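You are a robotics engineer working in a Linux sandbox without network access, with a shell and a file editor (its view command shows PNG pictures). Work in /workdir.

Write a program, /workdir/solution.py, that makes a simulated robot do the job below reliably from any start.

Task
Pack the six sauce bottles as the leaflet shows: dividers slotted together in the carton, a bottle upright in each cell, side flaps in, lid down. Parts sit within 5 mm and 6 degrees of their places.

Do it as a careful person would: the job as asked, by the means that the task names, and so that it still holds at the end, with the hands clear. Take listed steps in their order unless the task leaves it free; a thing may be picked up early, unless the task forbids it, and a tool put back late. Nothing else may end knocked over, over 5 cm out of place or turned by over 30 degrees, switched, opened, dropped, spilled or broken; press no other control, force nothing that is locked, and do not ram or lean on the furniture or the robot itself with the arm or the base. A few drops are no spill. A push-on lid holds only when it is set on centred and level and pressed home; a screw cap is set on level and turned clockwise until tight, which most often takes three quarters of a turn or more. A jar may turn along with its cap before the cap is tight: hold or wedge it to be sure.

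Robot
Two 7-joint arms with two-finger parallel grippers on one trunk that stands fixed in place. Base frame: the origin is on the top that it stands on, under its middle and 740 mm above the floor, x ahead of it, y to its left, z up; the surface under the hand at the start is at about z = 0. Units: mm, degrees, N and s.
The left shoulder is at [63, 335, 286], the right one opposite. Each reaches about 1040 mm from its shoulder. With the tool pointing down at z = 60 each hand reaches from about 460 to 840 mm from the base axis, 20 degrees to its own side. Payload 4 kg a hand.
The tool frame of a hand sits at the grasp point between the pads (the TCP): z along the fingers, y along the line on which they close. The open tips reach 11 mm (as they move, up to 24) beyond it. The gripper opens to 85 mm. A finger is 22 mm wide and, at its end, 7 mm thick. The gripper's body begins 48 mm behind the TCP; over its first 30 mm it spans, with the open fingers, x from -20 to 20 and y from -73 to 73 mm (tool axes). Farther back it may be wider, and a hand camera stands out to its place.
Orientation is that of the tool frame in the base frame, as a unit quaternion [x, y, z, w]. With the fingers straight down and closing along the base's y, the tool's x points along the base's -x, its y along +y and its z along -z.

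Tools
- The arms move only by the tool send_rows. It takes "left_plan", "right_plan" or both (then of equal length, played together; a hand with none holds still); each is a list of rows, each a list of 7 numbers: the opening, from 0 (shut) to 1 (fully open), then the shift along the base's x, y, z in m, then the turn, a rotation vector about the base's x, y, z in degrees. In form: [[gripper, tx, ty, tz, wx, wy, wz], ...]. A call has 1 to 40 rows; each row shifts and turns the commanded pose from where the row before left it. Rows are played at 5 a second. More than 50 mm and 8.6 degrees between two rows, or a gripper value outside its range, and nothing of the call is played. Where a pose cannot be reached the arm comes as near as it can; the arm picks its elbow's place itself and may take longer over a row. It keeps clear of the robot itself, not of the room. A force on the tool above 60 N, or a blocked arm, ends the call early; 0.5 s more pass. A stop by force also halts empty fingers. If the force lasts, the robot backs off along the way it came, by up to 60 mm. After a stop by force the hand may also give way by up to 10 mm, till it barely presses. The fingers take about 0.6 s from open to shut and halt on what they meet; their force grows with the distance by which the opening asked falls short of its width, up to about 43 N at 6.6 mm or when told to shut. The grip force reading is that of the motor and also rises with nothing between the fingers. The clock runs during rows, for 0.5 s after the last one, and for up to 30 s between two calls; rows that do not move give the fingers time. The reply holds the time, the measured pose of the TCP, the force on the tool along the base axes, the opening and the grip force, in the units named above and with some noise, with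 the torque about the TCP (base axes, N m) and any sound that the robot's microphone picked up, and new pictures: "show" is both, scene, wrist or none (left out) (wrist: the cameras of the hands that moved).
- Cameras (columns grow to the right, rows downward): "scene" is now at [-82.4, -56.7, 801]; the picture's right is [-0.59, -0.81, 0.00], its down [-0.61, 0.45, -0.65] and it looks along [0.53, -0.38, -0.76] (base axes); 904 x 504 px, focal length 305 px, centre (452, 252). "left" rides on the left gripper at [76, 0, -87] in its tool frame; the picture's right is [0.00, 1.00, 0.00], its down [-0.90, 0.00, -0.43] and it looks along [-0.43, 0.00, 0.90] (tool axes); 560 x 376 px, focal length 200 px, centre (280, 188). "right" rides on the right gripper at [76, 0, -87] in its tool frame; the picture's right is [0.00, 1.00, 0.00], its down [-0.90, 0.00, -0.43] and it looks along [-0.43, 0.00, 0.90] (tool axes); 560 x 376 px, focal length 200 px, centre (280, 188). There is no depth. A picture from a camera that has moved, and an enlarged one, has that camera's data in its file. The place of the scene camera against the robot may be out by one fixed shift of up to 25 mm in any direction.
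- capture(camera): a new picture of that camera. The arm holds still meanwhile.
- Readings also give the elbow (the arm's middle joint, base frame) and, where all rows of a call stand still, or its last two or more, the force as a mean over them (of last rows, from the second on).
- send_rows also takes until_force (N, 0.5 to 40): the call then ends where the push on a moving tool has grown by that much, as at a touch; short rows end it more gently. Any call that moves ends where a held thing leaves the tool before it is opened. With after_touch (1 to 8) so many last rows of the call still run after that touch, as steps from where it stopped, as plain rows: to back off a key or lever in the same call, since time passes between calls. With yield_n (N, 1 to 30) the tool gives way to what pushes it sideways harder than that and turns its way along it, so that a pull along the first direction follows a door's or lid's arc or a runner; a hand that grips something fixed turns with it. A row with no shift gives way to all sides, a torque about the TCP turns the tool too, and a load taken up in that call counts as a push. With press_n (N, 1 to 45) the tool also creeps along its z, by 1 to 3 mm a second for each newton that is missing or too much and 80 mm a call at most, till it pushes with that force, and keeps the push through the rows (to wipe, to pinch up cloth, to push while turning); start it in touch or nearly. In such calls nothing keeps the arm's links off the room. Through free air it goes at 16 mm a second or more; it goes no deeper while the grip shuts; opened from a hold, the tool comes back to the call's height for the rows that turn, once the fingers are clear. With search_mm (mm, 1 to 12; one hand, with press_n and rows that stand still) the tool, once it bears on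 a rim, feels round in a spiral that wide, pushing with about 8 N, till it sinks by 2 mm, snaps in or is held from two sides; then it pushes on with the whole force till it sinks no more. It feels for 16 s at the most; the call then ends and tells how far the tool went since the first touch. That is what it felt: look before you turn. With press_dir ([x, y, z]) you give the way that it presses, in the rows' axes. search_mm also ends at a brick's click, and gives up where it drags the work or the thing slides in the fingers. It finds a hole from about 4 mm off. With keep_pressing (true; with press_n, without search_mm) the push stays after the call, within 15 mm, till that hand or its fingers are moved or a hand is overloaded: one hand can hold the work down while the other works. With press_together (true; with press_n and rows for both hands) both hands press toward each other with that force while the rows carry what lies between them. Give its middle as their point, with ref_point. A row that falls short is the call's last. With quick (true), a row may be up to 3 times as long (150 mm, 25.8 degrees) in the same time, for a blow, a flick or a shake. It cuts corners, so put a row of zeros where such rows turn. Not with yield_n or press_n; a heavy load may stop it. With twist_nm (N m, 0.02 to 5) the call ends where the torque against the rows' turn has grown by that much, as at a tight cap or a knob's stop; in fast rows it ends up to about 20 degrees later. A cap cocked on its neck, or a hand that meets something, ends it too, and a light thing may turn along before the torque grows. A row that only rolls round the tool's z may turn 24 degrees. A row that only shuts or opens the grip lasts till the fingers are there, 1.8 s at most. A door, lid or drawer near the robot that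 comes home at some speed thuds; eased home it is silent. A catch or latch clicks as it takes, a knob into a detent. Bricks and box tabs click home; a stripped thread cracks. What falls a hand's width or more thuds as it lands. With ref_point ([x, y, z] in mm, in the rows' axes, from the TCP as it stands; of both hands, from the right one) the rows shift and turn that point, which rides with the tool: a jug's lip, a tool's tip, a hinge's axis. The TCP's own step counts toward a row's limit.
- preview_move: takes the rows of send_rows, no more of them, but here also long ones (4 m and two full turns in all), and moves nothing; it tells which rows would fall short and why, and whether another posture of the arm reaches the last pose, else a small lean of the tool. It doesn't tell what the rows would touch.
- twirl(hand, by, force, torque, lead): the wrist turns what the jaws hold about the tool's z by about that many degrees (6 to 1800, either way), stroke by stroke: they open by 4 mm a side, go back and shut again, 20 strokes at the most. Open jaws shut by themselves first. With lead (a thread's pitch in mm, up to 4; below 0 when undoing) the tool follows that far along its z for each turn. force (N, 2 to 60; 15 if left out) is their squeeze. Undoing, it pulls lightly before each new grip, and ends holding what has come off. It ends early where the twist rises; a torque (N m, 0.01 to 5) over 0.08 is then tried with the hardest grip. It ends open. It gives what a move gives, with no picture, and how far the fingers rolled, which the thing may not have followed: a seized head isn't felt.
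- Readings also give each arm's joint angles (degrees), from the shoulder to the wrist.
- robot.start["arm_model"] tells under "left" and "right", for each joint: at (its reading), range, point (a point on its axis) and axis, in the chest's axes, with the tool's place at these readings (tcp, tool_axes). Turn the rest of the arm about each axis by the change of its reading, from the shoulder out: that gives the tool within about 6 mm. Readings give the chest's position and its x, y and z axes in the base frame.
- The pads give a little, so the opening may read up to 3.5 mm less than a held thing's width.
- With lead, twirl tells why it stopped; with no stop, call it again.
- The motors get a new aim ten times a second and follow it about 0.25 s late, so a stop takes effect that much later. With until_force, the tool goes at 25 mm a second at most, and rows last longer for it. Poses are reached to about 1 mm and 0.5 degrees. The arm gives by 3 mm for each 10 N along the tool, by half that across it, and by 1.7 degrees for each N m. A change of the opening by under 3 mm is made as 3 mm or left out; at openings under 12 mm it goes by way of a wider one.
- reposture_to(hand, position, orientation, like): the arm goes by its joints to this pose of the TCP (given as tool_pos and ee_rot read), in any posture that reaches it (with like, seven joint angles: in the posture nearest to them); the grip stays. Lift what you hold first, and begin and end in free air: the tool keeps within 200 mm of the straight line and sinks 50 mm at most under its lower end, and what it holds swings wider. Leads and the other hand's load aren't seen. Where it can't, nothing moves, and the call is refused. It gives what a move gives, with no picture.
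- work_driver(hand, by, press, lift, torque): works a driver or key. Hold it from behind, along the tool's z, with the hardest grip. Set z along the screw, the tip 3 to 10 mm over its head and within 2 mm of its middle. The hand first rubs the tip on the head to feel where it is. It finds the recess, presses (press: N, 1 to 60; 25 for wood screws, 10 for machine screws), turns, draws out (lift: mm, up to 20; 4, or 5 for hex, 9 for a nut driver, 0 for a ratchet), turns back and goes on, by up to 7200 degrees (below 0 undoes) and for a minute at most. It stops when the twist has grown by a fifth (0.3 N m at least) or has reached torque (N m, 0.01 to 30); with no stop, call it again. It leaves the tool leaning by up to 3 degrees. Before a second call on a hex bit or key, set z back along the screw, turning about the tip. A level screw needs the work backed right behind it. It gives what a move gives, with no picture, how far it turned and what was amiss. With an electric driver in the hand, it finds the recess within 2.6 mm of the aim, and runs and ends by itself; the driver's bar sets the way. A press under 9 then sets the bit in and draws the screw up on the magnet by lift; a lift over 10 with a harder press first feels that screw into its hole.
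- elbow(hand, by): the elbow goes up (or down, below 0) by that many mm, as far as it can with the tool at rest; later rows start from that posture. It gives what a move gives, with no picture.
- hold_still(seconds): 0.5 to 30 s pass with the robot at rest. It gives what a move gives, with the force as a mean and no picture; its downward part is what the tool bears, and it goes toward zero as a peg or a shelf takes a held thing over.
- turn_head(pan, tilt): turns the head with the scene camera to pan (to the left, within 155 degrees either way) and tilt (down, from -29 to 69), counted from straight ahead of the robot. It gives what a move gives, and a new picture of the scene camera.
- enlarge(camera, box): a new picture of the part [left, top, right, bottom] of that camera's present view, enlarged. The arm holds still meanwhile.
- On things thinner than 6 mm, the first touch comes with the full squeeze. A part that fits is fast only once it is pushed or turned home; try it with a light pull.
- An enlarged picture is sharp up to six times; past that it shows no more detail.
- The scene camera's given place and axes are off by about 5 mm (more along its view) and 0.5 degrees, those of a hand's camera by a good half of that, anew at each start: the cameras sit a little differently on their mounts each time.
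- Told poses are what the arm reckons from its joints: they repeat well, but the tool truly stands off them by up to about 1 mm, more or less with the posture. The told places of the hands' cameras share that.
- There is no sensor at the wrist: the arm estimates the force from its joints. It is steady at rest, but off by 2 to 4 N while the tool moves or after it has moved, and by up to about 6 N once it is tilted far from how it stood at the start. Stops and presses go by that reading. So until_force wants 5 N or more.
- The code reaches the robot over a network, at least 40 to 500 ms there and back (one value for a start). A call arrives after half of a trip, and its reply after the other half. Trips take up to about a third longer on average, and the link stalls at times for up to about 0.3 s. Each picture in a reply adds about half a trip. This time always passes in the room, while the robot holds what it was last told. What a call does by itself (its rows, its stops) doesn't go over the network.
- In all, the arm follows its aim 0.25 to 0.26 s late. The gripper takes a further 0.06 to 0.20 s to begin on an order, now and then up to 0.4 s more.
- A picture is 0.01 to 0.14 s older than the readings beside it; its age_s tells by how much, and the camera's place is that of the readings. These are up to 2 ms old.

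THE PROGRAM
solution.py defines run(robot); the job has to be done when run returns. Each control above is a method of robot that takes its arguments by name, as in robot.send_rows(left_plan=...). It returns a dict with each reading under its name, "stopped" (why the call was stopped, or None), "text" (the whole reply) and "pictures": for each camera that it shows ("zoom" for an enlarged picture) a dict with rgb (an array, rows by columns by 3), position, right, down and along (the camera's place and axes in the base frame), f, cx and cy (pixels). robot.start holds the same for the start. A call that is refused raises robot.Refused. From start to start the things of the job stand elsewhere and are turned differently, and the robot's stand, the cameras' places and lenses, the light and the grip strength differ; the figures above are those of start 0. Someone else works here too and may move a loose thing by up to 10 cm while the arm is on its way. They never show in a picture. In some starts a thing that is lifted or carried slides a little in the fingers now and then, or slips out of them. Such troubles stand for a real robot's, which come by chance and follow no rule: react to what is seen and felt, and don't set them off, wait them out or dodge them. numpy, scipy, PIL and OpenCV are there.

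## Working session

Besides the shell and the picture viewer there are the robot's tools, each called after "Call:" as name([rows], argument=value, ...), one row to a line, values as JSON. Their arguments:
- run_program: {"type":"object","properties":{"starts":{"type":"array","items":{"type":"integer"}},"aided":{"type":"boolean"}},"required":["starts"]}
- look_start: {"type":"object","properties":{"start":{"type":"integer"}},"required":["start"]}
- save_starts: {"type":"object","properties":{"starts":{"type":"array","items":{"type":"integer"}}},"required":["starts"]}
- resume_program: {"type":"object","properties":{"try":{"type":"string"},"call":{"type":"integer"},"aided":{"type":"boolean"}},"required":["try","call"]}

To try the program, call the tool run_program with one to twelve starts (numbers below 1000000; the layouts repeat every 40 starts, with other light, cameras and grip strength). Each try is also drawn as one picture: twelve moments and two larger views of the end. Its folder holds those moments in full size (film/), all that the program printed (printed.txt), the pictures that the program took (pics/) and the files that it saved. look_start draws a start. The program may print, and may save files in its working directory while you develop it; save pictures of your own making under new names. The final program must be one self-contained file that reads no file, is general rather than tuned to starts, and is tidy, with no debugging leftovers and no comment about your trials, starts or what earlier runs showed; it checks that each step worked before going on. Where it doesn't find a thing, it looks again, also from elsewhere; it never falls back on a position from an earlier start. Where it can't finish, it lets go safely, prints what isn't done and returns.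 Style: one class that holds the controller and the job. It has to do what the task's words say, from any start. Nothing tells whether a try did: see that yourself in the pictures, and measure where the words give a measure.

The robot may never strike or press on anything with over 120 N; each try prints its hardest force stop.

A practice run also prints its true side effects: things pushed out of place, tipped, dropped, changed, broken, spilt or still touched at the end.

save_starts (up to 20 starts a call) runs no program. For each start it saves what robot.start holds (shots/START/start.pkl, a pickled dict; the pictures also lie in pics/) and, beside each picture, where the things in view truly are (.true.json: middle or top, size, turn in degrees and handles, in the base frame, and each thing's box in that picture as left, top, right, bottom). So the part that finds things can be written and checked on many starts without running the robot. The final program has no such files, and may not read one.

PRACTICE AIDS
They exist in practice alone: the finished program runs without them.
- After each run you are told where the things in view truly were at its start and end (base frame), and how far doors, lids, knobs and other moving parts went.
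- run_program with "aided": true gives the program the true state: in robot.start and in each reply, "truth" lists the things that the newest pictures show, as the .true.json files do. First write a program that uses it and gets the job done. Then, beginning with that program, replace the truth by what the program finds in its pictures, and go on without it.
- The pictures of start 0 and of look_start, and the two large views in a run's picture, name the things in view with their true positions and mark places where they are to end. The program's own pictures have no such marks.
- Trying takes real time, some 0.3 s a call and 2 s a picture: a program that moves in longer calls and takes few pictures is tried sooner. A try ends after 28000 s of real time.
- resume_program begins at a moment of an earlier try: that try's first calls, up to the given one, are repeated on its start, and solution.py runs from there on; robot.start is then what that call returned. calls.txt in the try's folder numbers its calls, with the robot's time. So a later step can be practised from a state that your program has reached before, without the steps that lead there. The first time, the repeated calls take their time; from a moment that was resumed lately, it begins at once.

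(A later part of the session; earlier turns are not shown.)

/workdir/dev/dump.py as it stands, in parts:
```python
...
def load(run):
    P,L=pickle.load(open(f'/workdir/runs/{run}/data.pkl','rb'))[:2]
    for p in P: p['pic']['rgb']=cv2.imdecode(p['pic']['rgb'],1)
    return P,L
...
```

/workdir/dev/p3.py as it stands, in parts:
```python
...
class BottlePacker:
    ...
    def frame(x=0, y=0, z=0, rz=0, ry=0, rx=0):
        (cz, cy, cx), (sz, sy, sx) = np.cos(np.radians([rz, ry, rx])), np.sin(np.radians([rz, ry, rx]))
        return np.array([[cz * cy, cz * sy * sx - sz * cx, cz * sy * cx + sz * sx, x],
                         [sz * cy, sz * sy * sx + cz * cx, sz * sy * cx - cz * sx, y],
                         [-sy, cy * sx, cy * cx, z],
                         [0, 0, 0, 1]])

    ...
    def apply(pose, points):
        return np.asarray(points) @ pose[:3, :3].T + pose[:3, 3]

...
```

```bash
cd /workdir; for f in runs/053_start*/log.txt; do echo $f; grep -v "search\|SURVEY\|OFFSETS\|TAKE" $f | cut -c1-150; done
```

```text
runs/053_start205/log.txt
1 p-1 0.0 !! send_rows  None REACH [368.8, -555.0, 374.9] [-15.7, 9.4, 25.2, 84.4, -4.0, 87.2, -139.2]
40 p12 129.4 INJECT o 1.3 slide 15.0 swing -0.0
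50 p14 145.6 hover 3.8 inhand [ -0.6  -0.2 -15.7] tilt 0
56 p15 158.2 feel 15.3 [ 0.2 -0.1] inhand [ -0.8   0.1 -15.3] tilt 0
69 p19 178.6 INJECT o -6.8 slide 15.0 swing -0.5
73 p19 184.6 !! send_rows stopped in row 4 (right hand): the held thing left the tool; the comma None  [396.1, -721.0, 134.3] [-49.3, 37.7, 0.3, 86.2,
73 p19 186.2 TROUBLE a part slipped out of the fingers
122 p34 313.1 hover 6.0 inhand [-0.1  0.   0.2] tilt 0
141 p39 348.7 INJECT o -2.8 slide 15.0 swing -0.0
151 p41 365.8 hover 6.1 inhand [  2.7   0.  -14.3] tilt 0
156 p42 376.4 feel 14.3 [-0.6 -0.2] inhand [  1.9  -0.6 -15.3] tilt 1
157 p42 379.2 feel 15.3 [0.1 0.3] inhand [  2.3   0.5 -15.3] tilt 0
169 p46 413.5 DIVIDERS [([-1.0, -0.0, 45.0], 0), ([-30.0, -1.0, 45.0], 1), ([28.0, -1.0, 45.0], 0)]
169 p46 413.5 END rt 608 cpu 81
runs/053_start209/log.txt
40 p12 126.1 INJECT o -4.1 slide 15.0 swing 4.0
50 p14 145.4 hover 3.6 inhand [  1.5  -0.3 -15.3] tilt 4
53 p15 150.7 see_carton change [ 0.2 -0.3 -5.4 -3.3  0.   0.4] err [-0.3  0.2  0.  -2.2 -0.3  0.8] 0.86
55 p15 153.4 feel 58.4 [0.6 0.6] inhand [  1.8   0.1 -15.4] tilt 3
57 p15 156.2 feel 52.0 [-0.6  0.1] inhand [  2.4   0.1 -15.1] tilt 0
59 p15 158.8 feel 52.1 [-0.1 -0.3] inhand [  1.9  -0.3 -15.2] tilt 0
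61 p15 161.4 feel 56.9 [-0.1 -0.5] inhand [  4.1  -0.4 -14.7] tilt 1
63 p15 164.2 feel 51.3 [0.2 0.1] inhand [  4.7  -0.3 -14. ] tilt 0
65 p15 166.9 feel 51.2 [-0.1  0.5] inhand [  3.4  -0.3 -14.2] tilt 0
67 p15 169.5 feel 50.9 [ 0.6 -0. ] inhand [  3.9   0.4 -13.9] tilt 0
71 p16 173.7 see_carton change [ 2.1 -0.4 -6.   2.9 -1.4 -1.4] err [-0.2  0.8  0.   0.5 -1.8  1.5] 0.94
73 p17 175.6 hover 3.0 inhand [  3.5  -0.4 -13.4] tilt 1
78 p18 184.1 feel 42.7 [ 0.1 -0.2] inhand [  1.9   0.3 -13.7] tilt 2
81 p18 190.2 feel 13.7 [ 0.1 -0.4] inhand [  0.3   0.3 -13.7] tilt 0
94 p22 212.7 INJECT o 0.7 slide 15.0 swing -3.5
99 p22 222.3 PUT BACK
104 p22 230.1 feel 16.2 [0.4 0.2] inhand [  1.8  -0.1 -13.2] tilt 3
108 p23 235.3 after put back [([259.0, -398.0, 50.0], 0), ([237.0, -360.0, 50.0], 0)]
108 p23 235.3 TROUBLE test
156 p38 376.2 hover 6.6 inhand [-0.  -0.1  0. ] tilt 0
175 p43 413.8 INJECT o -4.4 slide 15.0 swing 1.5
185 p45 432.9 hover 8.1 inhand [  2.9  -0.9 -15.6] tilt 2
191 p46 445.4 feel 15.9 [0.4 0.7] inhand [  3.4  -0.1 -14.9] tilt 1
203 p50 473.8 see_carton change [ 3.4  1.9  1.4  0.8 -2.8 -3.2] err [-0.4  0.4 -0.4  0.8  0.5 -0.5] 0.91
203 p50 473.8 DIVIDERS [([-1.0, -0.0, 45.0], 0), ([-30.0, -0.0, 45.0], 1), ([27.0, -1.0, 45.0], 0)]
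203 p50 473.8 END rt 723 cpu 84
runs/053_start312/log.txt
37 p11 117.1 INJECT o 1.8 slide 17.0 swing 0.0
47 p13 131.6 hover 3.7 inhand [  0.2  -0.2 -16.8] tilt 0
53 p14 143.0 feel 17.3 [-0.  -0.1] inhand [  0.3   0.6 -17.3] tilt 0
66 p18 165.2 INJECT o 1.2 slide 18.0 swing 0.0
70 p18 170.5 !! send_rows stopped in row 4 (right hand): the held thing left the tool; the comma None  [374.5, -787.7, 136.7] [-56.1, 41.8, -0.4, 77.3
70 p18 171.8 TROUBLE a part slipped out of the fingers
119 p33 291.0 hover 6.1 inhand [ 0.4 -0.8  0.6] tilt 0
122 p34 296.4 see_carton change [-0.8  0.  -0.1  1.9  2.2  0. ] err [-1.6  1.1  0.   0.5  2.6  1.3] 0.93
138 p38 321.8 INJECT o -5.2 slide 15.0 swing 0.0
148 p40 336.3 hover 6.4 inhand [  5.4  -0.8 -14.5] tilt 0
151 p41 341.8 see_carton change [ 3.3  0.8 -1.5  1.3  0.1  0.7] err [-0.9  0.2  0.2  0.8  0.3  1.9] 0.94
153 p41 344.7 feel 44.8 [-0.2 -0.3] inhand [  2.9  -1.2 -13.8] tilt 3
155 p41 348.3 feel 13.9 [ 0.5 -0.6] inhand [  2.8  -1.1 -14. ] tilt 0
156 p41 349.4 feel 51.0 [ 0.3 -0.7] inhand [  1.5  -1.2 -14. ] tilt 0
158 p41 351.6 feel 51.7 [-0.1  0.5] inhand [  1.9  -0.4 -13.8] tilt 0
160 p41 354.0 feel 51.4 [0.2 0.1] inhand [  1.4  -0.8 -13.5] tilt 0
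162 p41 356.3 feel 50.9 [-0.5 -0.7] inhand [  1.4  -0.7 -13.9] tilt 0
164 p41 360.6 feel 13.8 [-0.5 -0.5] inhand [  2.   -0.7 -13.8] tilt 0
176 p45 391.6 see_carton change [ 2.4  3.6 -0.7 -0.9  0.4 -2. ] err [-0.5  0.8 -0.4 -0.1  0.7 -0. ] 0.86
176 p45 391.6 DIVIDERS [([-1.0, 0.0, 45.0], 0), ([-30.0, 0.0, 45.0], 1), ([29.0, 0.0, 45.0], 0)]
176 p45 391.6 END rt 612 cpu 82
runs/053_start319/log.txt
40 p12 119.7 INJECT o -3.0 slide 15.0 swing 0.0
50 p14 132.8 hover 3.9 inhand [  3.3  -0.1 -15.3] tilt 0
56 p15 143.7 feel 14.7 [0.4 0.5] inhand [  3.5   0.1 -14.7] tilt 0
69 p19 164.0 INJECT o 2.5 slide 17.0 swing 0.0
77 p20 176.4 see_carton change [ 3.7 -0.7  0.1  1.3 -1.5 -0.4] err [-0.4 -0.4 -0.4  1.6 -0.9  0.4] 0.92
79 p21 178.0 hover 6.3 inhand [ -1.1   0.2 -20.6] tilt 3
82 p22 183.1 see_carton change [ 1.1 -2.  -5.   0.1  1.6  1.9] err [-0.4  0.1  0.5  2.2  0.6  3.8] 0.92
84 p22 187.0 feel 18.0 [-0.4  0.6] inhand [ -3.   -0.2 -18.9] tilt 2
85 p22 189.7 feel 18.7 [1.3 0.5] inhand [ -3.3   0.3 -18.8] tilt 0
98 p26 209.2 INJECT o -4.9 slide 17.0 swing 1.1
103 p26 217.5 PUT BACK
108 p26 224.7 feel 17.6 [-0.6  0.2] inhand [  3.2   0.8 -16.7] tilt 2
112 p27 229.4 after put back [([428.0, -486.0, 45.0], 0), ([443.0, -626.0, 50.0], 1)]
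112 p27 229.4 TROUBLE test
160 p42 340.6 hover 6.2 inhand [-0.3 -0.2 -2.1] tilt 3
178 p47 375.8 DIVIDERS [([-1.0, -0.0, 45.0], 0), ([-30.0, 0.0, 45.0], 1), ([28.0, 0.0, 45.0], 0)]
178 p47 375.8 END rt 584 cpu 82
runs/053_start437/log.txt
37 p11 126.7 INJECT o -6.0 slide 17.0 swing 0.0
45 p12 141.2 low support the carton 0.12
45 p12 141.2 TROUBLE the carton is not where it was
77 p23 231.5 hover -4.3 inhand [  4.8  -0.  -28.3] tilt 2
80 p24 237.4 see_carton change [ 5.1 -1.4 -9.5  2.1 -1.5 -0. ] err [ 0.5  0.   0.4  1.3 -0.9  0.5] 0.89
82 p24 241.0 feel 56.5 [-0.3  0.6] inhand [  3.4   0.9 -28.6] tilt 2
85 p24 247.6 feel 29.6 [0.8 0. ] inhand [  1.4   1.8 -27.6] tilt 2
87 p24 250.5 feel 28.0 [-0.4 -0. ] inhand [  1.1   2.  -28. ] tilt 1
100 p28 276.6 INJECT o 3.5 slide 17.0 swing -0.0
108 p29 291.9 see_carton change [  0.9  -0.8  -9.9  -2.  -17.9  -0.7] err [ 0.4  0.2  0.6  0.2  1.8 -0.2] 0.90
110 p30 294.4 hover 6.7 inhand [ -4.5   0.4 -16.7] tilt 0
115 p31 305.7 feel 21.4 [-0.4  0.2] inhand [ -2.7   0.8 -18.6] tilt 2
116 p31 307.2 feel 59.4 [-0.4  1.3] inhand [ -3.5   0.4 -18.6] tilt 2
118 p31 310.0 feel 59.3 [ 0.3 -0.2] inhand [ -3.9   0.4 -18.3] tilt 2
120 p31 313.0 feel 59.3 [ 0.2 -0.9] inhand [ -3.7   0.2 -18.3] tilt 1
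122 p31 315.9 feel 59.2 [-0.   0.4] inhand [ -3.5   0.5 -18.2] tilt 2
124 p31 318.9 feel 58.9 [-0.2  0.3] inhand [ -3.1   0.7 -18. ] tilt 1
126 p31 321.8 feel 59.0 [-0.   0.3] inhand [ -3.4   0.8 -18. ] tilt 1
128 p31 325.0 feel 59.3 [0.1 0.8] inhand [ -3.5   1.  -18.4] tilt 1
130 p31 328.1 feel 58.7 [ 0.7 -1.2] inhand [ -4.5   1.  -17.5] tilt 2
132 p31 331.1 feel 58.3 [-1.1  0.4] inhand [ -4.6   0.8 -17.2] tilt 1
134 p31 334.0 feel 58.4 [ 0.2 -0.3] inhand [ -4.8   1.  -17.4] tilt 1
138 p32 339.0 see_carton change [-1.4 -4.6 -1.8 -3.7 -0.6 -1.9] err [1.1 0.3 0.3 0.4 0.8 0.1] 0.90
140 p33 341.4 hover -0.5 inhand [ -4.1  -0.1 -16.9] tilt 0
143 p34 347.7 see_carton change [-0.3 -4.1 -1.7  3.3  0.3  3.3] err [-0.5 -0.8  0.3  6.8  1.4  4.1] 0.78
145 p34 352.8 feel 20.7 [-0.4 -0.4] inhand [ -2.6   0.8 -17.7] tilt 2
146 p34 354.2 feel 58.7 [-0.4  0.1] inhand [ -2.4   0.3 -17.7] tilt 2
148 p34 357.1 feel 58.8 [0.7 0.2] inhand [ -2.7   1.3 -17.8] tilt 2
150 p34 359.9 feel 58.8 [-0.7 -0.2] inhand [ -2.9   0.5 -17.9] tilt 1
152 p34 362.9 feel 58.7 [ 0.2 -0.5] inhand [ -3.    1.  -17.8] tilt 2
154 p34 365.8 feel 58.7 [-0.3  1.2] inhand [ -2.9   0.6 -17.6] tilt 2
156 p34 368.7 feel 58.4 [ 0.3 -0.6] inhand [ -3.2   1.1 -17.4] tilt 1
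158 p34 371.6 feel 58.7 [-0.2  0.1] inhand [ -3.3   0.4 -17.9] tilt 1
160 p34 374.8 feel 57.8 [0.2 0.8] inhand [ -3.8   0.5 -16.8] tilt 2
162 p34 377.7 feel 58.2 [ 0.1 -1.6] inhand [ -3.5   1.3 -17. ] tilt 1
164 p34 380.7 feel 58.1 [0.  1.7] inhand [ -3.6   0.6 -17.3] tilt 1
168 p35 385.6 see_carton change [-0.2 -3.9 -2.4 -6.9 -0.4 -4.1] err [ 0.3  0.3 -0.1  0.4  0.9 -0. ] 0.86
170 p36 388.1 hover -1.2 inhand [ -3.5   0.9 -17.2] tilt 0
173 p37 394.3 see_carton change [-1.1 -3.9 -1.7  0.5  0.9  1. ] err [0.3 0.2 0.1 3.  1.6 2.9] 0.81
175 p37 399.4 feel 20.4 [0.4 0.3] inhand [ -2.1   0.6 -17.5] tilt 2
176 p37 400.9 feel 58.4 [0.5 0.7] inhand [ -2.2   1.  -17.5] tilt 2
178 p37 403.7 feel 57.8 [-0.1  0. ] inhand [ -1.6   0.5 -17.9] tilt 2
180 p37 406.6 feel 57.1 [-0. -0.] inhand [ -1.8   1.3 -17.2] tilt 2
182 p37 409.5 feel 56.7 [-0.1 -0.1] inhand [ -2.    1.1 -17.7] tilt 2
184 p37 412.5 feel 56.5 [-0.4  0.1] inhand [ -2.    0.7 -17.4] tilt 2
186 p37 415.5 feel 55.9 [ 0.5 -0. ] inhand [ -1.9   0.4 -17. ] tilt 1
188 p37 418.4 feel 56.0 [0.2 0.3] inhand [ -1.9   0.5 -17. ] tilt 1
190 p37 421.7 feel 53.7 [-0.2 -0.2] inhand [ -3.3   0.2 -16.7] tilt 2
192 p37 426.1 feel 16.7 [0.4 0.1] inhand [ -3.    0.4 -16.6] tilt 0
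205 p41 449.2 INJECT o 2.5 slide 15.0 swing -0.0
210 p41 459.7 PUT BACK
215 p41 468.6 feel 16.0 [-0.6  0.4] inhand [ -3.9   0.3 -16. ] tilt 1
219 p42 474.3 after put back [([358.0, -499.0, 45.0], 0), ([339.0, -701.0, 50.0], 3)]
219 p42 474.3 TROUBLE test
267 p57 602.8 hover 7.4 inhand [-0.6  0.3 -0.2] tilt 0
272 p58 613.2 feel 41.5 [ 0.1 -0.4] inhand [-0.7  0.8  0.5] tilt 0
274 p58 616.7 feel 27.7 [0.1 0.2] inhand [-0.8 -0.2  0.4] tilt 3
275 p58 618.0 feel 65.5 [0.3 0.9] inhand [ 1.4  0.6 -0.4] tilt 3
277 p58 621.0 feel 61.8 [ 0.1 -0.2] inhand [1.4 0.6 0.3] tilt 2
279 p58 624.1 feel 60.0 [-0.4  0.5] inhand [ 2.  -0.1  0.1] tilt 2
281 p58 626.9 feel 63.7 [-0.  -0.4] inhand [1.7 0.3 0.2] tilt 3
283 p58 630.6 feel 41.0 [-0.5 -0.7] inhand [1.7 0.5 0. ] tilt 2
285 p58 633.5 feel 40.9 [ 0.9 -0.7] inhand [3.6 0.8 0.1] tilt 2
287 p58 637.0 feel 42.6 [-0.2  0.2] inhand [ 3.9  1.9 -0.3] tilt 2
289 p58 640.2 feel 41.2 [ 0.2 -0.2] inhand [ 4.   1.7 -0.6] tilt 0
291 p58 643.1 feel 41.4 [-0.7  0.7] inhand [ 4.4  1.1 -0.2] tilt 0
293 p58 646.0 feel 41.0 [ 0.4 -0.4] inhand [ 3.6  1.5 -0.1] tilt 1
297 p59 651.7 see_carton change [-2.   4.   0.1 -0.8  0.1 -0.8] err [ 0.5 -0.2 -0.   0.1  1.3 -0.3] 0.95
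299 p60 654.1 hover 6.2 inhand [ 3.4  1.4 -0.5] tilt 1
305 p61 667.5 feel 41.0 [ 0.3 -0. ] inhand [3.  1.2 0.2] tilt 2
307 p61 670.5 feel 41.5 [-0.9  0.5] inhand [ 3.8  1.  -0.5] tilt 2
309 p61 673.3 feel 40.8 [0.6 0.6] inhand [3.4 0.9 0.1] tilt 2
311 p61 676.1 feel 40.8 [-0.4 -0.7] inhand [4.  1.7 0.1] tilt 2
313 p61 679.0 feel 41.1 [-0.2  0.2] inhand [ 3.7  1.  -0.1] tilt 1
315 p61 682.2 feel 40.7 [ 1. -0.] inhand [4.  1.4 0.2] tilt 2
317 p61 685.8 feel 42.3 [ 0.2 -1.4] inhand [3.2 1.1 0.1] tilt 2
319 p61 688.9 feel 40.9 [-0.9  0.5] inhand [ 3.4  1.4 -0.2] tilt 1
321 p61 691.6 feel 41.1 [-0.2  0.6] inhand [4.2 1.3 0.1] tilt 1
323 p61 695.6 feel 40.5 [1.  0.8] inhand [3.8 1.2 0.2] tilt 2
327 p62 700.5 see_carton change [-2.6  3.4 -1.2 -0.5 -0.5 -0.9] err [ 1.   0.6 -0.1  0.2  1.2 -0.4] 0.94
329 p63 703.1 hover 6.3 inhand [ 3.3  1.4 -0.5] tilt 1
334 p64 713.6 feel 36.9 [-0.2  0.1] inhand [2.3 1.3 1.1] tilt 3
337 p64 719.5 feel 39.6 [-0.3  0.6] inhand [0.9 1.1 1.2] tilt 1
339 p64 722.3 feel 40.2 [-0.   0.2] inhand [0.9 1.3 1. ] tilt 0
341 p64 725.3 feel 39.8 [0.5 0.6] inhand [0.  1.  1.1] tilt 1
343 p64 728.1 feel 39.6 [-0.  -0.4] inhand [0.1 1.4 1.3] tilt 1
345 p64 731.1 feel 39.8 [-0.5  0.4] inhand [0.5 1.5 1.2] tilt 1
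347 p64 734.0 feel 39.8 [ 0.2 -0.3] inhand [-0.1  1.6  1.2] tilt 1
349 p64 736.9 feel 39.9 [-0.1  1.1] inhand [0.8 1.4 1.4] tilt 2
351 p64 740.8 feel 40.3 [-0.3 -2. ] inhand [0.8 1.2 0.5] tilt 1
353 p64 743.9 feel 39.8 [0.3 0.2] inhand [0.5 1.2 1.2] tilt 0
355 p64 747.5 feel 40.0 [0.6 1.1] inhand [0.  1.5 1. ] tilt 0
355 p64 747.5 PUT BACK
363 p64 764.8 TROUBLE a divider does not go down to the carton's floor
412 p79 895.9 hover 6.8 inhand [-0.9  0.3  0.3] tilt 0
417 p80 906.2 feel 42.7 [-0.7  0.3] inhand [-0.1  0.4  0.4] tilt 0
419 p80 909.8 feel 28.2 [-0.1  1.1] inhand [-0.4  0.5 -0.1] tilt 3
420 p80 911.3 feel 64.7 [0.1 0.8] inhand [2.4 0.6 0.4] tilt 2
422 p80 914.1 feel 65.9 [-0.4 -0.6] inhand [1.6 0.3 0.2] tilt 2
424 p80 917.0 feel 65.9 [0.6 0.1] inhand [1.8 0.6 0.1] tilt 3
426 p80 919.8 feel 66.3 [-0.2  0.5] inhand [ 1.9  0.3 -0.3] tilt 3
428 p80 922.9 feel 60.9 [ 0.1 -0.1] inhand [2.2 0.2 0.1] tilt 2
430 p80 926.5 feel 40.9 [ 0.5 -0.2] inhand [ 2.1  0.1 -0.8] tilt 2
432 p80 929.3 feel 43.0 [-0.6  0.4] inhand [ 1.  -0.8  0.1] tilt 3
434 p80 932.5 feel 40.7 [ 0.3 -0. ] inhand [-0.2 -0.4  0.2] tilt 0
436 p80 935.3 feel 40.9 [0.5 0. ] inhand [ 0.5 -0.1  0.2] tilt 2
438 p80 938.0 feel 44.8 [-0.2 -0.1] inhand [ 0.3 -0.4  0.1] tilt 2
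442 p81 943.0 see_carton change [-7.1  0.5 -0.3 -0.7 -0.3 -2.3] err [ 1.   0.2 -0.   0.1  1.7 -0.4] 0.88
444 p82 945.6 hover 7.8 inhand [-0.1 -1.3 -0.1] tilt 2
450 p83 959.1 feel 40.2 [0.4 0.7] inhand [ 0.8 -0.8 -0.3] tilt 2
452 p83 962.0 feel 40.6 [-0.4 -0.8] inhand [ 1.  -0.7  0.5] tilt 1
454 p83 965.0 feel 40.5 [1. 0.] inhand [-0.2 -0.6 -0.5] tilt 2
456 p83 967.9 feel 40.5 [-1.   0.7] inhand [ 1.1 -1.1 -0.5] tilt 2
458 p83 970.9 feel 40.3 [ 0.3 -0.6] inhand [ 0.1 -0.5 -0.3] tilt 2
460 p83 974.0 feel 40.6 [0.5 0.8] inhand [ 0.7 -1.   0.5] tilt 1
462 p83 977.0 feel 41.8 [ 0.4 -1.3] inhand [ 0.1 -0.4 -0.5] tilt 2
464 p83 980.1 feel 40.8 [-1.1  1.3] inhand [ 0.1 -0.9 -0. ] tilt 0
466 p83 982.9 feel 41.0 [-0.1  0.2] inhand [ 0.2 -1.   0.3] tilt 1
468 p83 985.7 feel 40.4 [ 0.2 -1.2] inhand [ 0.8 -0.7  0.6] tilt 1
472 p84 990.6 see_carton change [-3.5  1.1  0.1 -0.6 -0.8 -1.7] err [ 0.8  0.5  0.   0.2  1.4 -0.2] 0.87
474 p85 993.1 hover 7.8 inhand [ 0.8 -0.3 -1.7] tilt 0
479 p86 1005.2 feel 3.5 [-0.3  0.1] inhand [ 1.2 -0.7 -0.6] tilt 1
480 p86 1006.6 feel 41.3 [0.  1.2] inhand [ 0.2 -0.8 -0.5] tilt 1
482 p86 1009.6 feel 41.6 [-0.5 -0.3] inhand [ 0.6 -0.1 -0.5] tilt 1
484 p86 1012.4 feel 41.1 [ 1.1 -0.3] inhand [ 0.7 -1.1 -1.2] tilt 2
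486 p86 1015.3 feel 41.2 [-0.5 -0.3] inhand [ 1.  -0.3 -0.2] tilt 1
488 p86 1018.2 feel 41.0 [0.  0.5] inhand [0.3 0.1 0. ] tilt 1
490 p86 1021.1 feel 41.2 [ 0.2 -1. ] inhand [ 0.2 -0.4 -0.2] tilt 1
492 p86 1024.0 feel 42.5 [0.1 1.2] inhand [-0.3 -0.1 -1.1] tilt 2
494 p86 1027.1 feel 41.0 [-0.2 -1.4] inhand [ 0.4 -1.  -0.4] tilt 0
496 p86 1030.2 feel 41.0 [-0.2  1. ] inhand [ 0.7 -0.8  0. ] tilt 1
498 p86 1033.3 feel 40.9 [ 1.  -0.4] inhand [-0.1 -0.6 -0.9] tilt 2
498 p86 1033.3 PUT BACK
506 p86 1050.9 TROUBLE a divider does not go down to the carton's floor
555 p101 1181.3 hover 6.9 inhand [-0.8  0.2  0.4] tilt 0
561 p102 1195.0 feel 40.8 [-0.1 -0. ] inhand [-1.   0.6  0. ] tilt 0
563 p102 1197.8 feel 40.8 [-0.2  0.5] inhand [-1.   0.3  0.2] tilt 0
565 p102 1200.7 feel 40.4 [ 0.4 -0.5] inhand [-0.9 -0.1  0.7] tilt 0
567 p102 1203.6 feel 40.1 [-0.3  0.4] inhand [-0.7 -0.   0.9] tilt 1
569 p102 1206.5 feel 39.6 [-0.3 -0. ] inhand [-0.9  0.2  1.3] tilt 1
571 p102 1209.5 feel 40.3 [0.7 0.3] inhand [-1.1  0.4  0.9] tilt 1
573 p102 1212.3 feel 40.7 [-0.2 -0.6] inhand [-0.9  0.5  0.5] tilt 2
575 p102 1216.2 feel 40.1 [0.1 0. ] inhand [-0.4  0.2  0.7] tilt 1
577 p102 1219.0 feel 39.8 [-0.6 -0.9] inhand [-0.3  0.   1.2] tilt 1
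579 p102 1221.9 feel 39.8 [0.5 0. ] inhand [-1.3  0.5  1.2] tilt 1
585 p104 1229.2 hover 7.5 inhand [-0.9  0.5  1.2] tilt 1
591 p105 1243.4 feel 40.0 [0.  0.3] inhand [0.1 0.1 1. ] tilt 0
593 p105 1246.3 feel 39.9 [ 0.5 -0.2] inhand [-0.3  0.8  0.9] tilt 1
595 p105 1249.2 feel 40.0 [0.3 0.3] inhand [-0.4  0.7  1. ] tilt 0
597 p105 1252.0 feel 39.9 [-0.1  0. ] inhand [-1.   0.5  1.1] tilt 1
599 p105 1254.9 feel 39.7 [-0.3  0.2] inhand [-0.9  0.2  1.3] tilt 1
601 p105 1257.8 feel 39.5 [-0.2 -0.7] inhand [-0.8  0.1  1.5] tilt 1
603 p105 1260.9 feel 40.2 [0.4 0. ] inhand [-0.9  0.   0.8] tilt 2
605 p105 1264.7 feel 39.8 [-0.7 -0.1] inhand [-0.5  0.2  1.2] tilt 1
607 p105 1267.8 feel 39.3 [ 0.2 -0.5] inhand [-0.8  0.2  1.7] tilt 1
609 p105 1270.7 feel 39.1 [0.8 0.7] inhand [-0.2  0.3  1.9] tilt 1
613 p106 1275.7 see_carton change [-4.6  0.3  0.5 -0.3 -0.4 -2.3] err [ 1.1  0.5  0.1  0.4  1.4 -0.3] 0.86
615 p107 1278.2 hover 7.7 inhand [-0.4  0.1  1.2] tilt 1
621 p108 1291.5 feel 39.8 [-0.6  1.1] inhand [-0.6  0.5  1.2] tilt 0
623 p108 1294.3 feel 39.3 [ 0.3 -0.3] inhand [-0.7  0.6  1.6] tilt 1
625 p108 1297.2 feel 39.5 [-0.1  0.6] inhand [-0.2  0.9  1.4] tilt 1
627 p108 1300.1 feel 39.2 [-0.8 -0.1] inhand [-0.8  0.4  1.9] tilt 1
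629 p108 1303.0 feel 38.8 [ 0.9 -0.1] inhand [-0.1  0.1  1. ] tilt 2
631 p108 1306.1 feel 38.9 [0.1 0. ] inhand [-0.3  0.3  2.1] tilt 1
633 p108 1308.9 feel 40.2 [ 0.3 -0.1] inhand [-0.6  0.2  1. ] tilt 2
635 p108 1311.9 feel 39.4 [-0.6 -0.5] inhand [-0.1  0.5  1.4] tilt 0
637 p108 1314.9 feel 39.0 [0.3 0.3] inhand [-0.1  0.5  2. ] tilt 1
639 p108 1318.0 feel 38.9 [-0.1 -0.4] inhand [-0.7 -0.1  2. ] tilt 1
639 p108 1318.0 PUT BACK
647 p108 1335.3 TROUBLE a divider does not go down to the carton's floor
696 p123 1465.8 hover 6.4 inhand [-0.8  0.5 -0.8] tilt 0
702 p124 1479.2 feel 40.6 [-0.6  0.7] inhand [-0.3  0.7  0.3] tilt 1
704 p124 1482.0 feel 40.4 [0.2 0.2] inhand [-0.2 -0.1  0.6] tilt 0
706 p124 1484.9 feel 40.5 [ 0.3 -0.4] inhand [-0.6  0.6  0.5] tilt 1
708 p124 1487.8 feel 40.5 [-0.4  0.5] inhand [-0.6 -0.   0.5] tilt 0
710 p124 1490.7 feel 40.2 [-0.   0.5] inhand [-1.   0.1  0.7] tilt 1
712 p124 1493.8 feel 40.1 [ 0.6 -0.5] inhand [-0.6  0.6  0.8] tilt 1
714 p124 1496.6 feel 40.6 [-0.5  0.4] inhand [-0.5  0.1  0.7] tilt 2
716 p124 1500.3 feel 40.5 [-0.4 -1.6] inhand [-0.4  0.2  0.4] tilt 1
718 p124 1503.4 feel 40.0 [-0.2  0.6] inhand [-1.2  0.1  1. ] tilt 1
720 p124 1506.7 feel 39.8 [ 0.8 -0.2] inhand [-1.2 -0.3  1.1] tilt 1
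726 p126 1514.1 hover 7.4 inhand [-1.3  0.3  0.9] tilt 1
732 p127 1527.5 feel 40.4 [-0.2 -0.5] inhand [-0.  -0.1  0.5] tilt 0
734 p127 1530.3 feel 40.4 [-0.5  0.4] inhand [-0.9 -0.2  0.8] tilt 0
736 p127 1533.2 feel 40.1 [0.5 0.5] inhand [-1.   0.8  1. ] tilt 0
738 p127 1536.1 feel 39.9 [-0.  -0.2] inhand [-0.1  0.2  1. ] tilt 1
740 p127 1538.9 feel 39.8 [-0.4  0.7] inhand [-1.   0.6  1.2] tilt 1
742 p127 1541.7 feel 40.0 [ 0.8 -0.7] inhand [-0.2  0.5  1. ] tilt 1
744 p127 1544.6 feel 40.6 [-0.1  0.5] inhand [-0.8  0.2  0.5] tilt 2
746 p127 1547.6 feel 40.2 [-0.6 -0.2] inhand [-0.2  0.7  0.7] tilt 1
748 p127 1550.4 feel 39.6 [ 0.1 -0.3] inhand [-1.   0.3  1.4] tilt 1
750 p127 1553.4 feel 39.5 [1. 1.] inhand [-0.5  0.5  1.4] tilt 1
754 p128 1558.3 see_carton change [-3.6 -0.8  0.6 -0.5 -1.4 -3. ] err [ 0.1 -0.5 -0.2  0.1  1.8 -0.4] 0.83
756 p129 1560.7 hover 7.3 inhand [-1.   0.6  1.6] tilt 1
762 p130 1574.1 feel 39.7 [-0.4  1. ] inhand [-0.7  0.8  1.3] tilt 1
764 p130 1576.9 feel 39.7 [-0.8  0.3] inhand [-0.2  0.6  1.2] tilt 1
766 p130 1579.7 feel 39.6 [ 0.7 -0.5] inhand [-0.1  0.5  1.4] tilt 1
768 p130 1582.7 feel 39.7 [-0.5  0.3] inhand [-0.7  0.4  1.3] tilt 1
770 p130 1585.6 feel 39.2 [-0.3  0.4] inhand [-0.6  0.   1.7] tilt 1
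772 p130 1588.5 feel 39.5 [ 0.9 -0.4] inhand [-0.2  0.6  1.6] tilt 1
774 p130 1591.4 feel 40.4 [-0.4  0.3] inhand [-0.7  0.6  0.8] tilt 2
776 p130 1594.4 feel 39.8 [ 0.  -0.5] inhand [-0.5  0.2  1.1] tilt 1
778 p130 1597.3 feel 39.5 [-0.5  0.8] inhand [-0.1  0.3  1.5] tilt 1
780 p130 1600.4 feel 39.1 [ 0.5 -0.3] inhand [-0.4  0.6  1.9] tilt 1
780 p130 1600.4 PUT BACK
788 p130 1619.3 TROUBLE a divider does not go down to the carton's floor
837 p145 1755.9 hover 7.6 inhand [-0.3  0.3  0.6] tilt 0
843 p146 1769.1 feel 40.6 [-0.4 -0.2] inhand [ 0.1 -0.2  0.3] tilt 0
845 p146 1772.0 feel 40.3 [-0.4  0.2] inhand [-0.3  0.2  0.8] tilt 1
847 p146 1774.8 feel 40.2 [ 0.2 -0.2] inhand [-0.   0.8  0.8] tilt 1
849 p146 1777.8 feel 39.7 [0.2 0.6] inhand [-0.3  0.1  1.2] tilt 2
851 p146 1780.7 feel 39.9 [-0.5 -0.4] inhand [-0.8  0.7  1.2] tilt 1
853 p146 1783.6 feel 39.6 [ 0.8 -0.2] inhand [-1.2  0.2  1.3] tilt 2
855 p146 1786.4 feel 42.4 [0.  0.6] inhand [-0.2  0.4  0.8] tilt 2
857 p146 1789.6 feel 39.8 [-0.8 -0.3] inhand [-0.9  0.1  1. ] tilt 0
859 p146 1792.7 feel 39.7 [-0.4 -0.2] inhand [-0.9  0.   1.4] tilt 1
861 p146 1795.5 feel 39.6 [0.5 0.4] inhand [-0.6  0.   1.4] tilt 1
867 p148 1803.0 hover 7.6 inhand [-0.9  0.3  1.5] tilt 1
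872 p149 1813.3 feel 41.9 [-0.3 -0.1] inhand [0.  0.2 1. ] tilt 0
874 p149 1816.3 feel 40.9 [0.3 0.5] inhand [0.3 0.2 0.1] tilt 3
876 p149 1819.1 feel 40.6 [-0.4  0. ] inhand [-0.4  0.3  0.6] tilt 3
879 p149 1825.1 feel 39.6 [-0.6 -0.5] inhand [-2.8  0.5  1.3] tilt 1
881 p149 1827.9 feel 39.9 [-0.1  1.3] inhand [-3.3  0.5  1.2] tilt 1
883 p149 1830.8 feel 38.9 [-0.3  0.2] inhand [-3.3  0.6  2.1] tilt 0
885 p149 1833.8 feel 38.9 [-0.4 -0. ] inhand [-3.2  0.9  2.1] tilt 0
887 p149 1836.7 feel 38.5 [ 0.1 -0.5] inhand [-2.9  0.1  2.5] tilt 0
889 p149 1839.5 feel 38.3 [0.3 0.5] inhand [-3.5 -0.2  2.7] tilt 1
891 p149 1842.5 feel 39.0 [0.2 0.5] inhand [-3.1  0.8  1.9] tilt 2
893 p149 1845.5 feel 38.8 [-0.7 -1.2] inhand [-3.3  0.4  2.3] tilt 1
895 p149 1848.6 feel 38.5 [0.3 0.6] inhand [-3.4  0.6  2.6] tilt 0
897 p149 1851.8 feel 38.3 [ 0.  -0.1] inhand [-3.2  0.6  2.8] tilt 0
901 p150 1856.7 see_carton change [-4.3 -1.5  2.3 -0.7 -1.3 -2.6] err [ 0.6 -0.1  0.4  0.2  0.8 -0.7] 0.81
903 p151 1859.1 hover 7.5 inhand [-3.5  0.5  2.6] tilt 0
909 p152 1872.5 feel 40.3 [ 0.6 -0.1] inhand [-2.7  0.8  0.7] tilt 1
911 p152 1875.2 feel 40.5 [-0.   0.4] inhand [-2.9  0.4  0.5] tilt 1
913 p152 1878.1 feel 39.8 [ 0.5 -0.4] inhand [-2.7  0.1  1.2] tilt 1
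915 p152 1881.0 feel 39.5 [-1.3  0.7] inhand [-2.5  0.2  1.4] tilt 0
917 p152 1883.9 feel 39.2 [ 0.  -0.2] inhand [-3.1 -0.   1.8] tilt 0
919 p152 1886.8 feel 39.3 [ 0.8 -0. ] inhand [-2.6  0.6  1.7] tilt 0
921 p152 1889.5 feel 38.9 [-0.1 -0.8] inhand [-2.7  0.4  1.1] tilt 2
923 p152 1892.6 feel 39.5 [-0.4  0.6] inhand [-2.8 -0.   2.5] tilt 1
925 p152 1895.5 feel 38.3 [0.1 0.3] inhand [-3.7 -0.   2.7] tilt 1
927 p152 1898.5 feel 37.9 [0.6 0.1] inhand [-3.7  0.6  2. ] tilt 2
927 p152 1898.5 PUT BACK
933 p152 1912.0 feel 3.2 [-0.1  0.7] inhand [-3.9  0.8  2.3] tilt 7
935 p152 1916.0 TROUBLE a divider does not go down to the carton's floor
984 p167 2047.7 hover 6.8 inhand [ 0.   0.9 -3.5] tilt 5
989 p168 2057.9 feel 47.5 [-0.4  0.3] inhand [-0.9  0.4 -3.5] tilt 3
991 p168 2060.8 feel 50.3 [ 0.  -0.2] inhand [-1.1  0.7 -3.3] tilt 5
993 p168 2063.5 feel 52.1 [0.  0.8] inhand [-1.2  0.5 -3. ] tilt 5
995 p168 2066.8 feel 48.4 [ 0.  -0.9] inhand [-1.5  0.7 -2.5] tilt 1
997 p168 2069.7 feel 48.1 [-0.5  0.3] inhand [-1.8  0.5 -2.2] tilt 1
999 p168 2072.6 feel 49.0 [0.2 0.6] inhand [-1.6  0.1 -2.9] tilt 2
1001 p168 2075.4 feel 48.9 [ 0.8 -0. ] inhand [-1.1 -0.  -2.9] tilt 1
1005 p169 2080.2 see_carton change [-7.8 -0.4  0.1 -0.2  0.1 -1.4] err [ 1.2  0.4  0.2 -0.   0.8  0.4] 0.81
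1007 p170 2082.6 hover 6.9 inhand [-1.2  0.8 -2.3] tilt 1
1012 p171 2094.5 feel 5.5 [-0.2  0.1] inhand [-1.4  0.7 -2.6] tilt 1
1013 p171 2095.8 feel 43.1 [-0.3  0.2] inhand [-1.2  0.9 -2.2] tilt 0
1015 p171 2098.8 feel 42.8 [-0.6  0.1] inhand [-2.1 -0.2 -1.7] tilt 0
1017 p171 2101.7 feel 42.5 [ 0.7 -0.1] inhand [-2.5  0.6 -1.5] tilt 0
1019 p171 2104.6 feel 42.3 [0.6 0.7] inhand [-2.3  0.3 -1.3] tilt 1
1021 p171 2107.5 feel 41.7 [-0.6 -1. ] inhand [-2.1 -0.1 -0.8] tilt 1
1023 p171 2110.2 feel 42.1 [0.3 0.6] inhand [-2.   0.  -0.9] tilt 1
1025 p171 2113.0 feel 42.5 [ 0.1 -0.9] inhand [-1.5  0.  -1.5] tilt 2
1027 p171 2116.1 feel 42.4 [-0.2  0.4] inhand [-1.6  0.8 -1.6] tilt 1
1029 p171 2119.1 feel 41.9 [-0.1  0.3] inhand [-2.3  0.  -0.8] tilt 1
1031 p171 2121.9 feel 41.6 [ 0.1 -0.3] inhand [-2.1  0.3 -0.6] tilt 1
1037 p173 2129.1 hover 3.7 inhand [-2.9  0.1 -1.1] tilt 1
1042 p174 2139.3 feel 47.4 [ 0.4 -0.2] inhand [-1.6 -0.  -3.4] tilt 2
1044 p174 2142.2 feel 44.2 [-0.4  0.4] inhand [-0.7  0.7 -3.3] tilt 2
1046 p174 2146.8 feel 5.7 [ 0.6 -0.4] inhand [-0.9 -0.  -3.7] tilt 2
1047 p174 2148.3 feel 43.7 [ 0.5 -0.1] inhand [ 1.1  0.3 -3.7] tilt 2
1049 p174 2151.1 feel 43.6 [-0.4  0.2] inhand [ 0.2  0.5 -3.6] tilt 2
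1051 p174 2153.9 feel 43.6 [0.3 0.4] inhand [ 0.5  0.8 -3.6] tilt 2
1053 p174 2156.8 feel 43.5 [ 0.1 -1. ] inhand [ 0.5  0.6 -3.5] tilt 2
1055 p174 2159.7 feel 43.7 [0.3 1.1] inhand [ 0.7 -0.2 -3.8] tilt 2
1057 p174 2162.5 feel 43.8 [ 0.2 -0.8] inhand [ 0.6 -0.  -3.9] tilt 2
1059 p174 2165.3 feel 45.3 [-0.2  0.6] inhand [ 1.2  0.4 -4. ] tilt 2
1061 p174 2168.4 feel 44.3 [-0.7  0.3] inhand [ 1.2  0.2 -3.5] tilt 0
1063 p174 2171.4 feel 43.5 [0.7 0.1] inhand [ 0.8 -0.1 -3.7] tilt 2
1065 p174 2174.4 feel 44.1 [-0.4 -0.6] inhand [ 0.6  0.4 -3.1] tilt 1
1065 p174 2174.4 PUT BACK
1073 p174 2192.0 TROUBLE a divider does not go down to the carton's floor
1076 p174 2200.6 END rt 3483 cpu 278
runs/053_start462/log.txt
40 p12 125.7 INJECT o 2.2 slide 15.0 swing -4.2
50 p14 140.2 hover 3.6 inhand [  1.6  -0.3 -15.5] tilt 5
53 p15 146.0 see_carton change [ 3.9  0.8 -4.6 -2.1  0.5  0. ] err [ 0.3  0.2 -0.4 -1.3  0.9 -0.2] 0.89
56 p15 152.7 feel 15.6 [-0.3  0.2] inhand [ -0.5   0.5 -15.6] tilt 0
56 p15 152.7 shift [10.  17.3] cpu 50
70 p19 202.8 INJECT o -6.0 slide 18.0 swing -1.7
75 p19 211.9 PUT BACK
80 p19 219.0 feel 28.6 [-0.4  0.5] inhand [ 11.1  -0.1 -21.7] tilt 7
84 p20 223.8 after put back [([376.0, -702.0, 50.0], 2), ([378.0, -655.0, 50.0], 0)]
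84 p20 223.8 TROUBLE test
132 p35 347.1 hover 6.0 inhand [1.1 0.6 0.1] tilt 0
151 p40 382.1 INJECT o -2.2 slide 15.0 swing 0.0
161 p42 400.6 hover 5.6 inhand [  4.2   0.3 -16.1] tilt 3
164 p43 406.0 see_carton change [  0.3   3.9 -10.4   1.   -1.3   0.7] err [ 0.5 -0.7 -0.   1.1  0.2  1.3] 0.93
167 p43 412.8 feel 17.6 [0.3 0.1] inhand [  1.4   0.1 -17.6] tilt 0
179 p47 445.4 DIVIDERS [([0.0, 0.0, 45.0], 0), ([-29.0, 0.0, 45.0], 0), ([29.0, 0.0, 45.0], 0)]
179 p47 445.4 END rt 721 cpu 132
```

```bash
cd /workdir/dev; python3 - <<'EOF'
import pickle,numpy as np,cv2
P,L=pickle.load(open('../runs/053_start437/data.pkl','rb'))
from p3 import BottlePacker as B
last=None
for i,p in enumerate(P):
    T=p['T']; c=T['bottle carton'][0]; t=T['long divider'][0]
    v=(B.apply(np.linalg.inv(B.frame(*c['centre'][:2],0,c['yaw'])),t['centre']).round().tolist(),(t['yaw']-c['yaw']+90)%180-90,t['tilt'])
    if 22<i<62 and v!=last: print(i,p['kind'],v)
    last=v
ims=[cv2.imdecode(P[i]['pic']['rgb'],1)[...,::-1] for i in (24,30,50,51,52,57)]
cv2.imwrite('o.png',(255*(np.vstack([np.hstack(ims[:3]),np.hstack(ims[3:])])/255.)**.65).astype(np.uint8))
EOF
```

```text
23 see_carton/see_carton ([-5.0, 1.0, 177.0], 0.0, 2)
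24 see_carton/see_carton ([-0.0, -3.0, 118.0], 10.0, 1)
25 pack_divider/pick_divider ([0.0, -2.0, 45.0], 11.0, 0)
30 see_carton/see_carton ([-1.0, -2.0, 45.0], 11.0, 0)
31 see_carton/see_carton ([0.0, -2.0, 45.0], 10.0, 0)
32 see_carton/see_carton ([1.0, -3.0, 45.0], 11.0, 0)
34 see_carton/see_carton ([1.0, -2.0, 45.0], 11.0, 0)
35 see_carton/see_carton ([1.0, 1.0, 45.0], 13.0, 8)
36 see_carton/see_carton ([1.0, 1.0, 45.0], 12.0, 8)
37 see_carton/see_carton ([-0.0, 0.0, 45.0], 13.0, 8)
38 pack_divider/pick_divider ([2.0, 5.0, 45.0], 11.0, 0)
59 see_carton/see_carton ([2.0, 6.0, 45.0], 13.0, 0)
```

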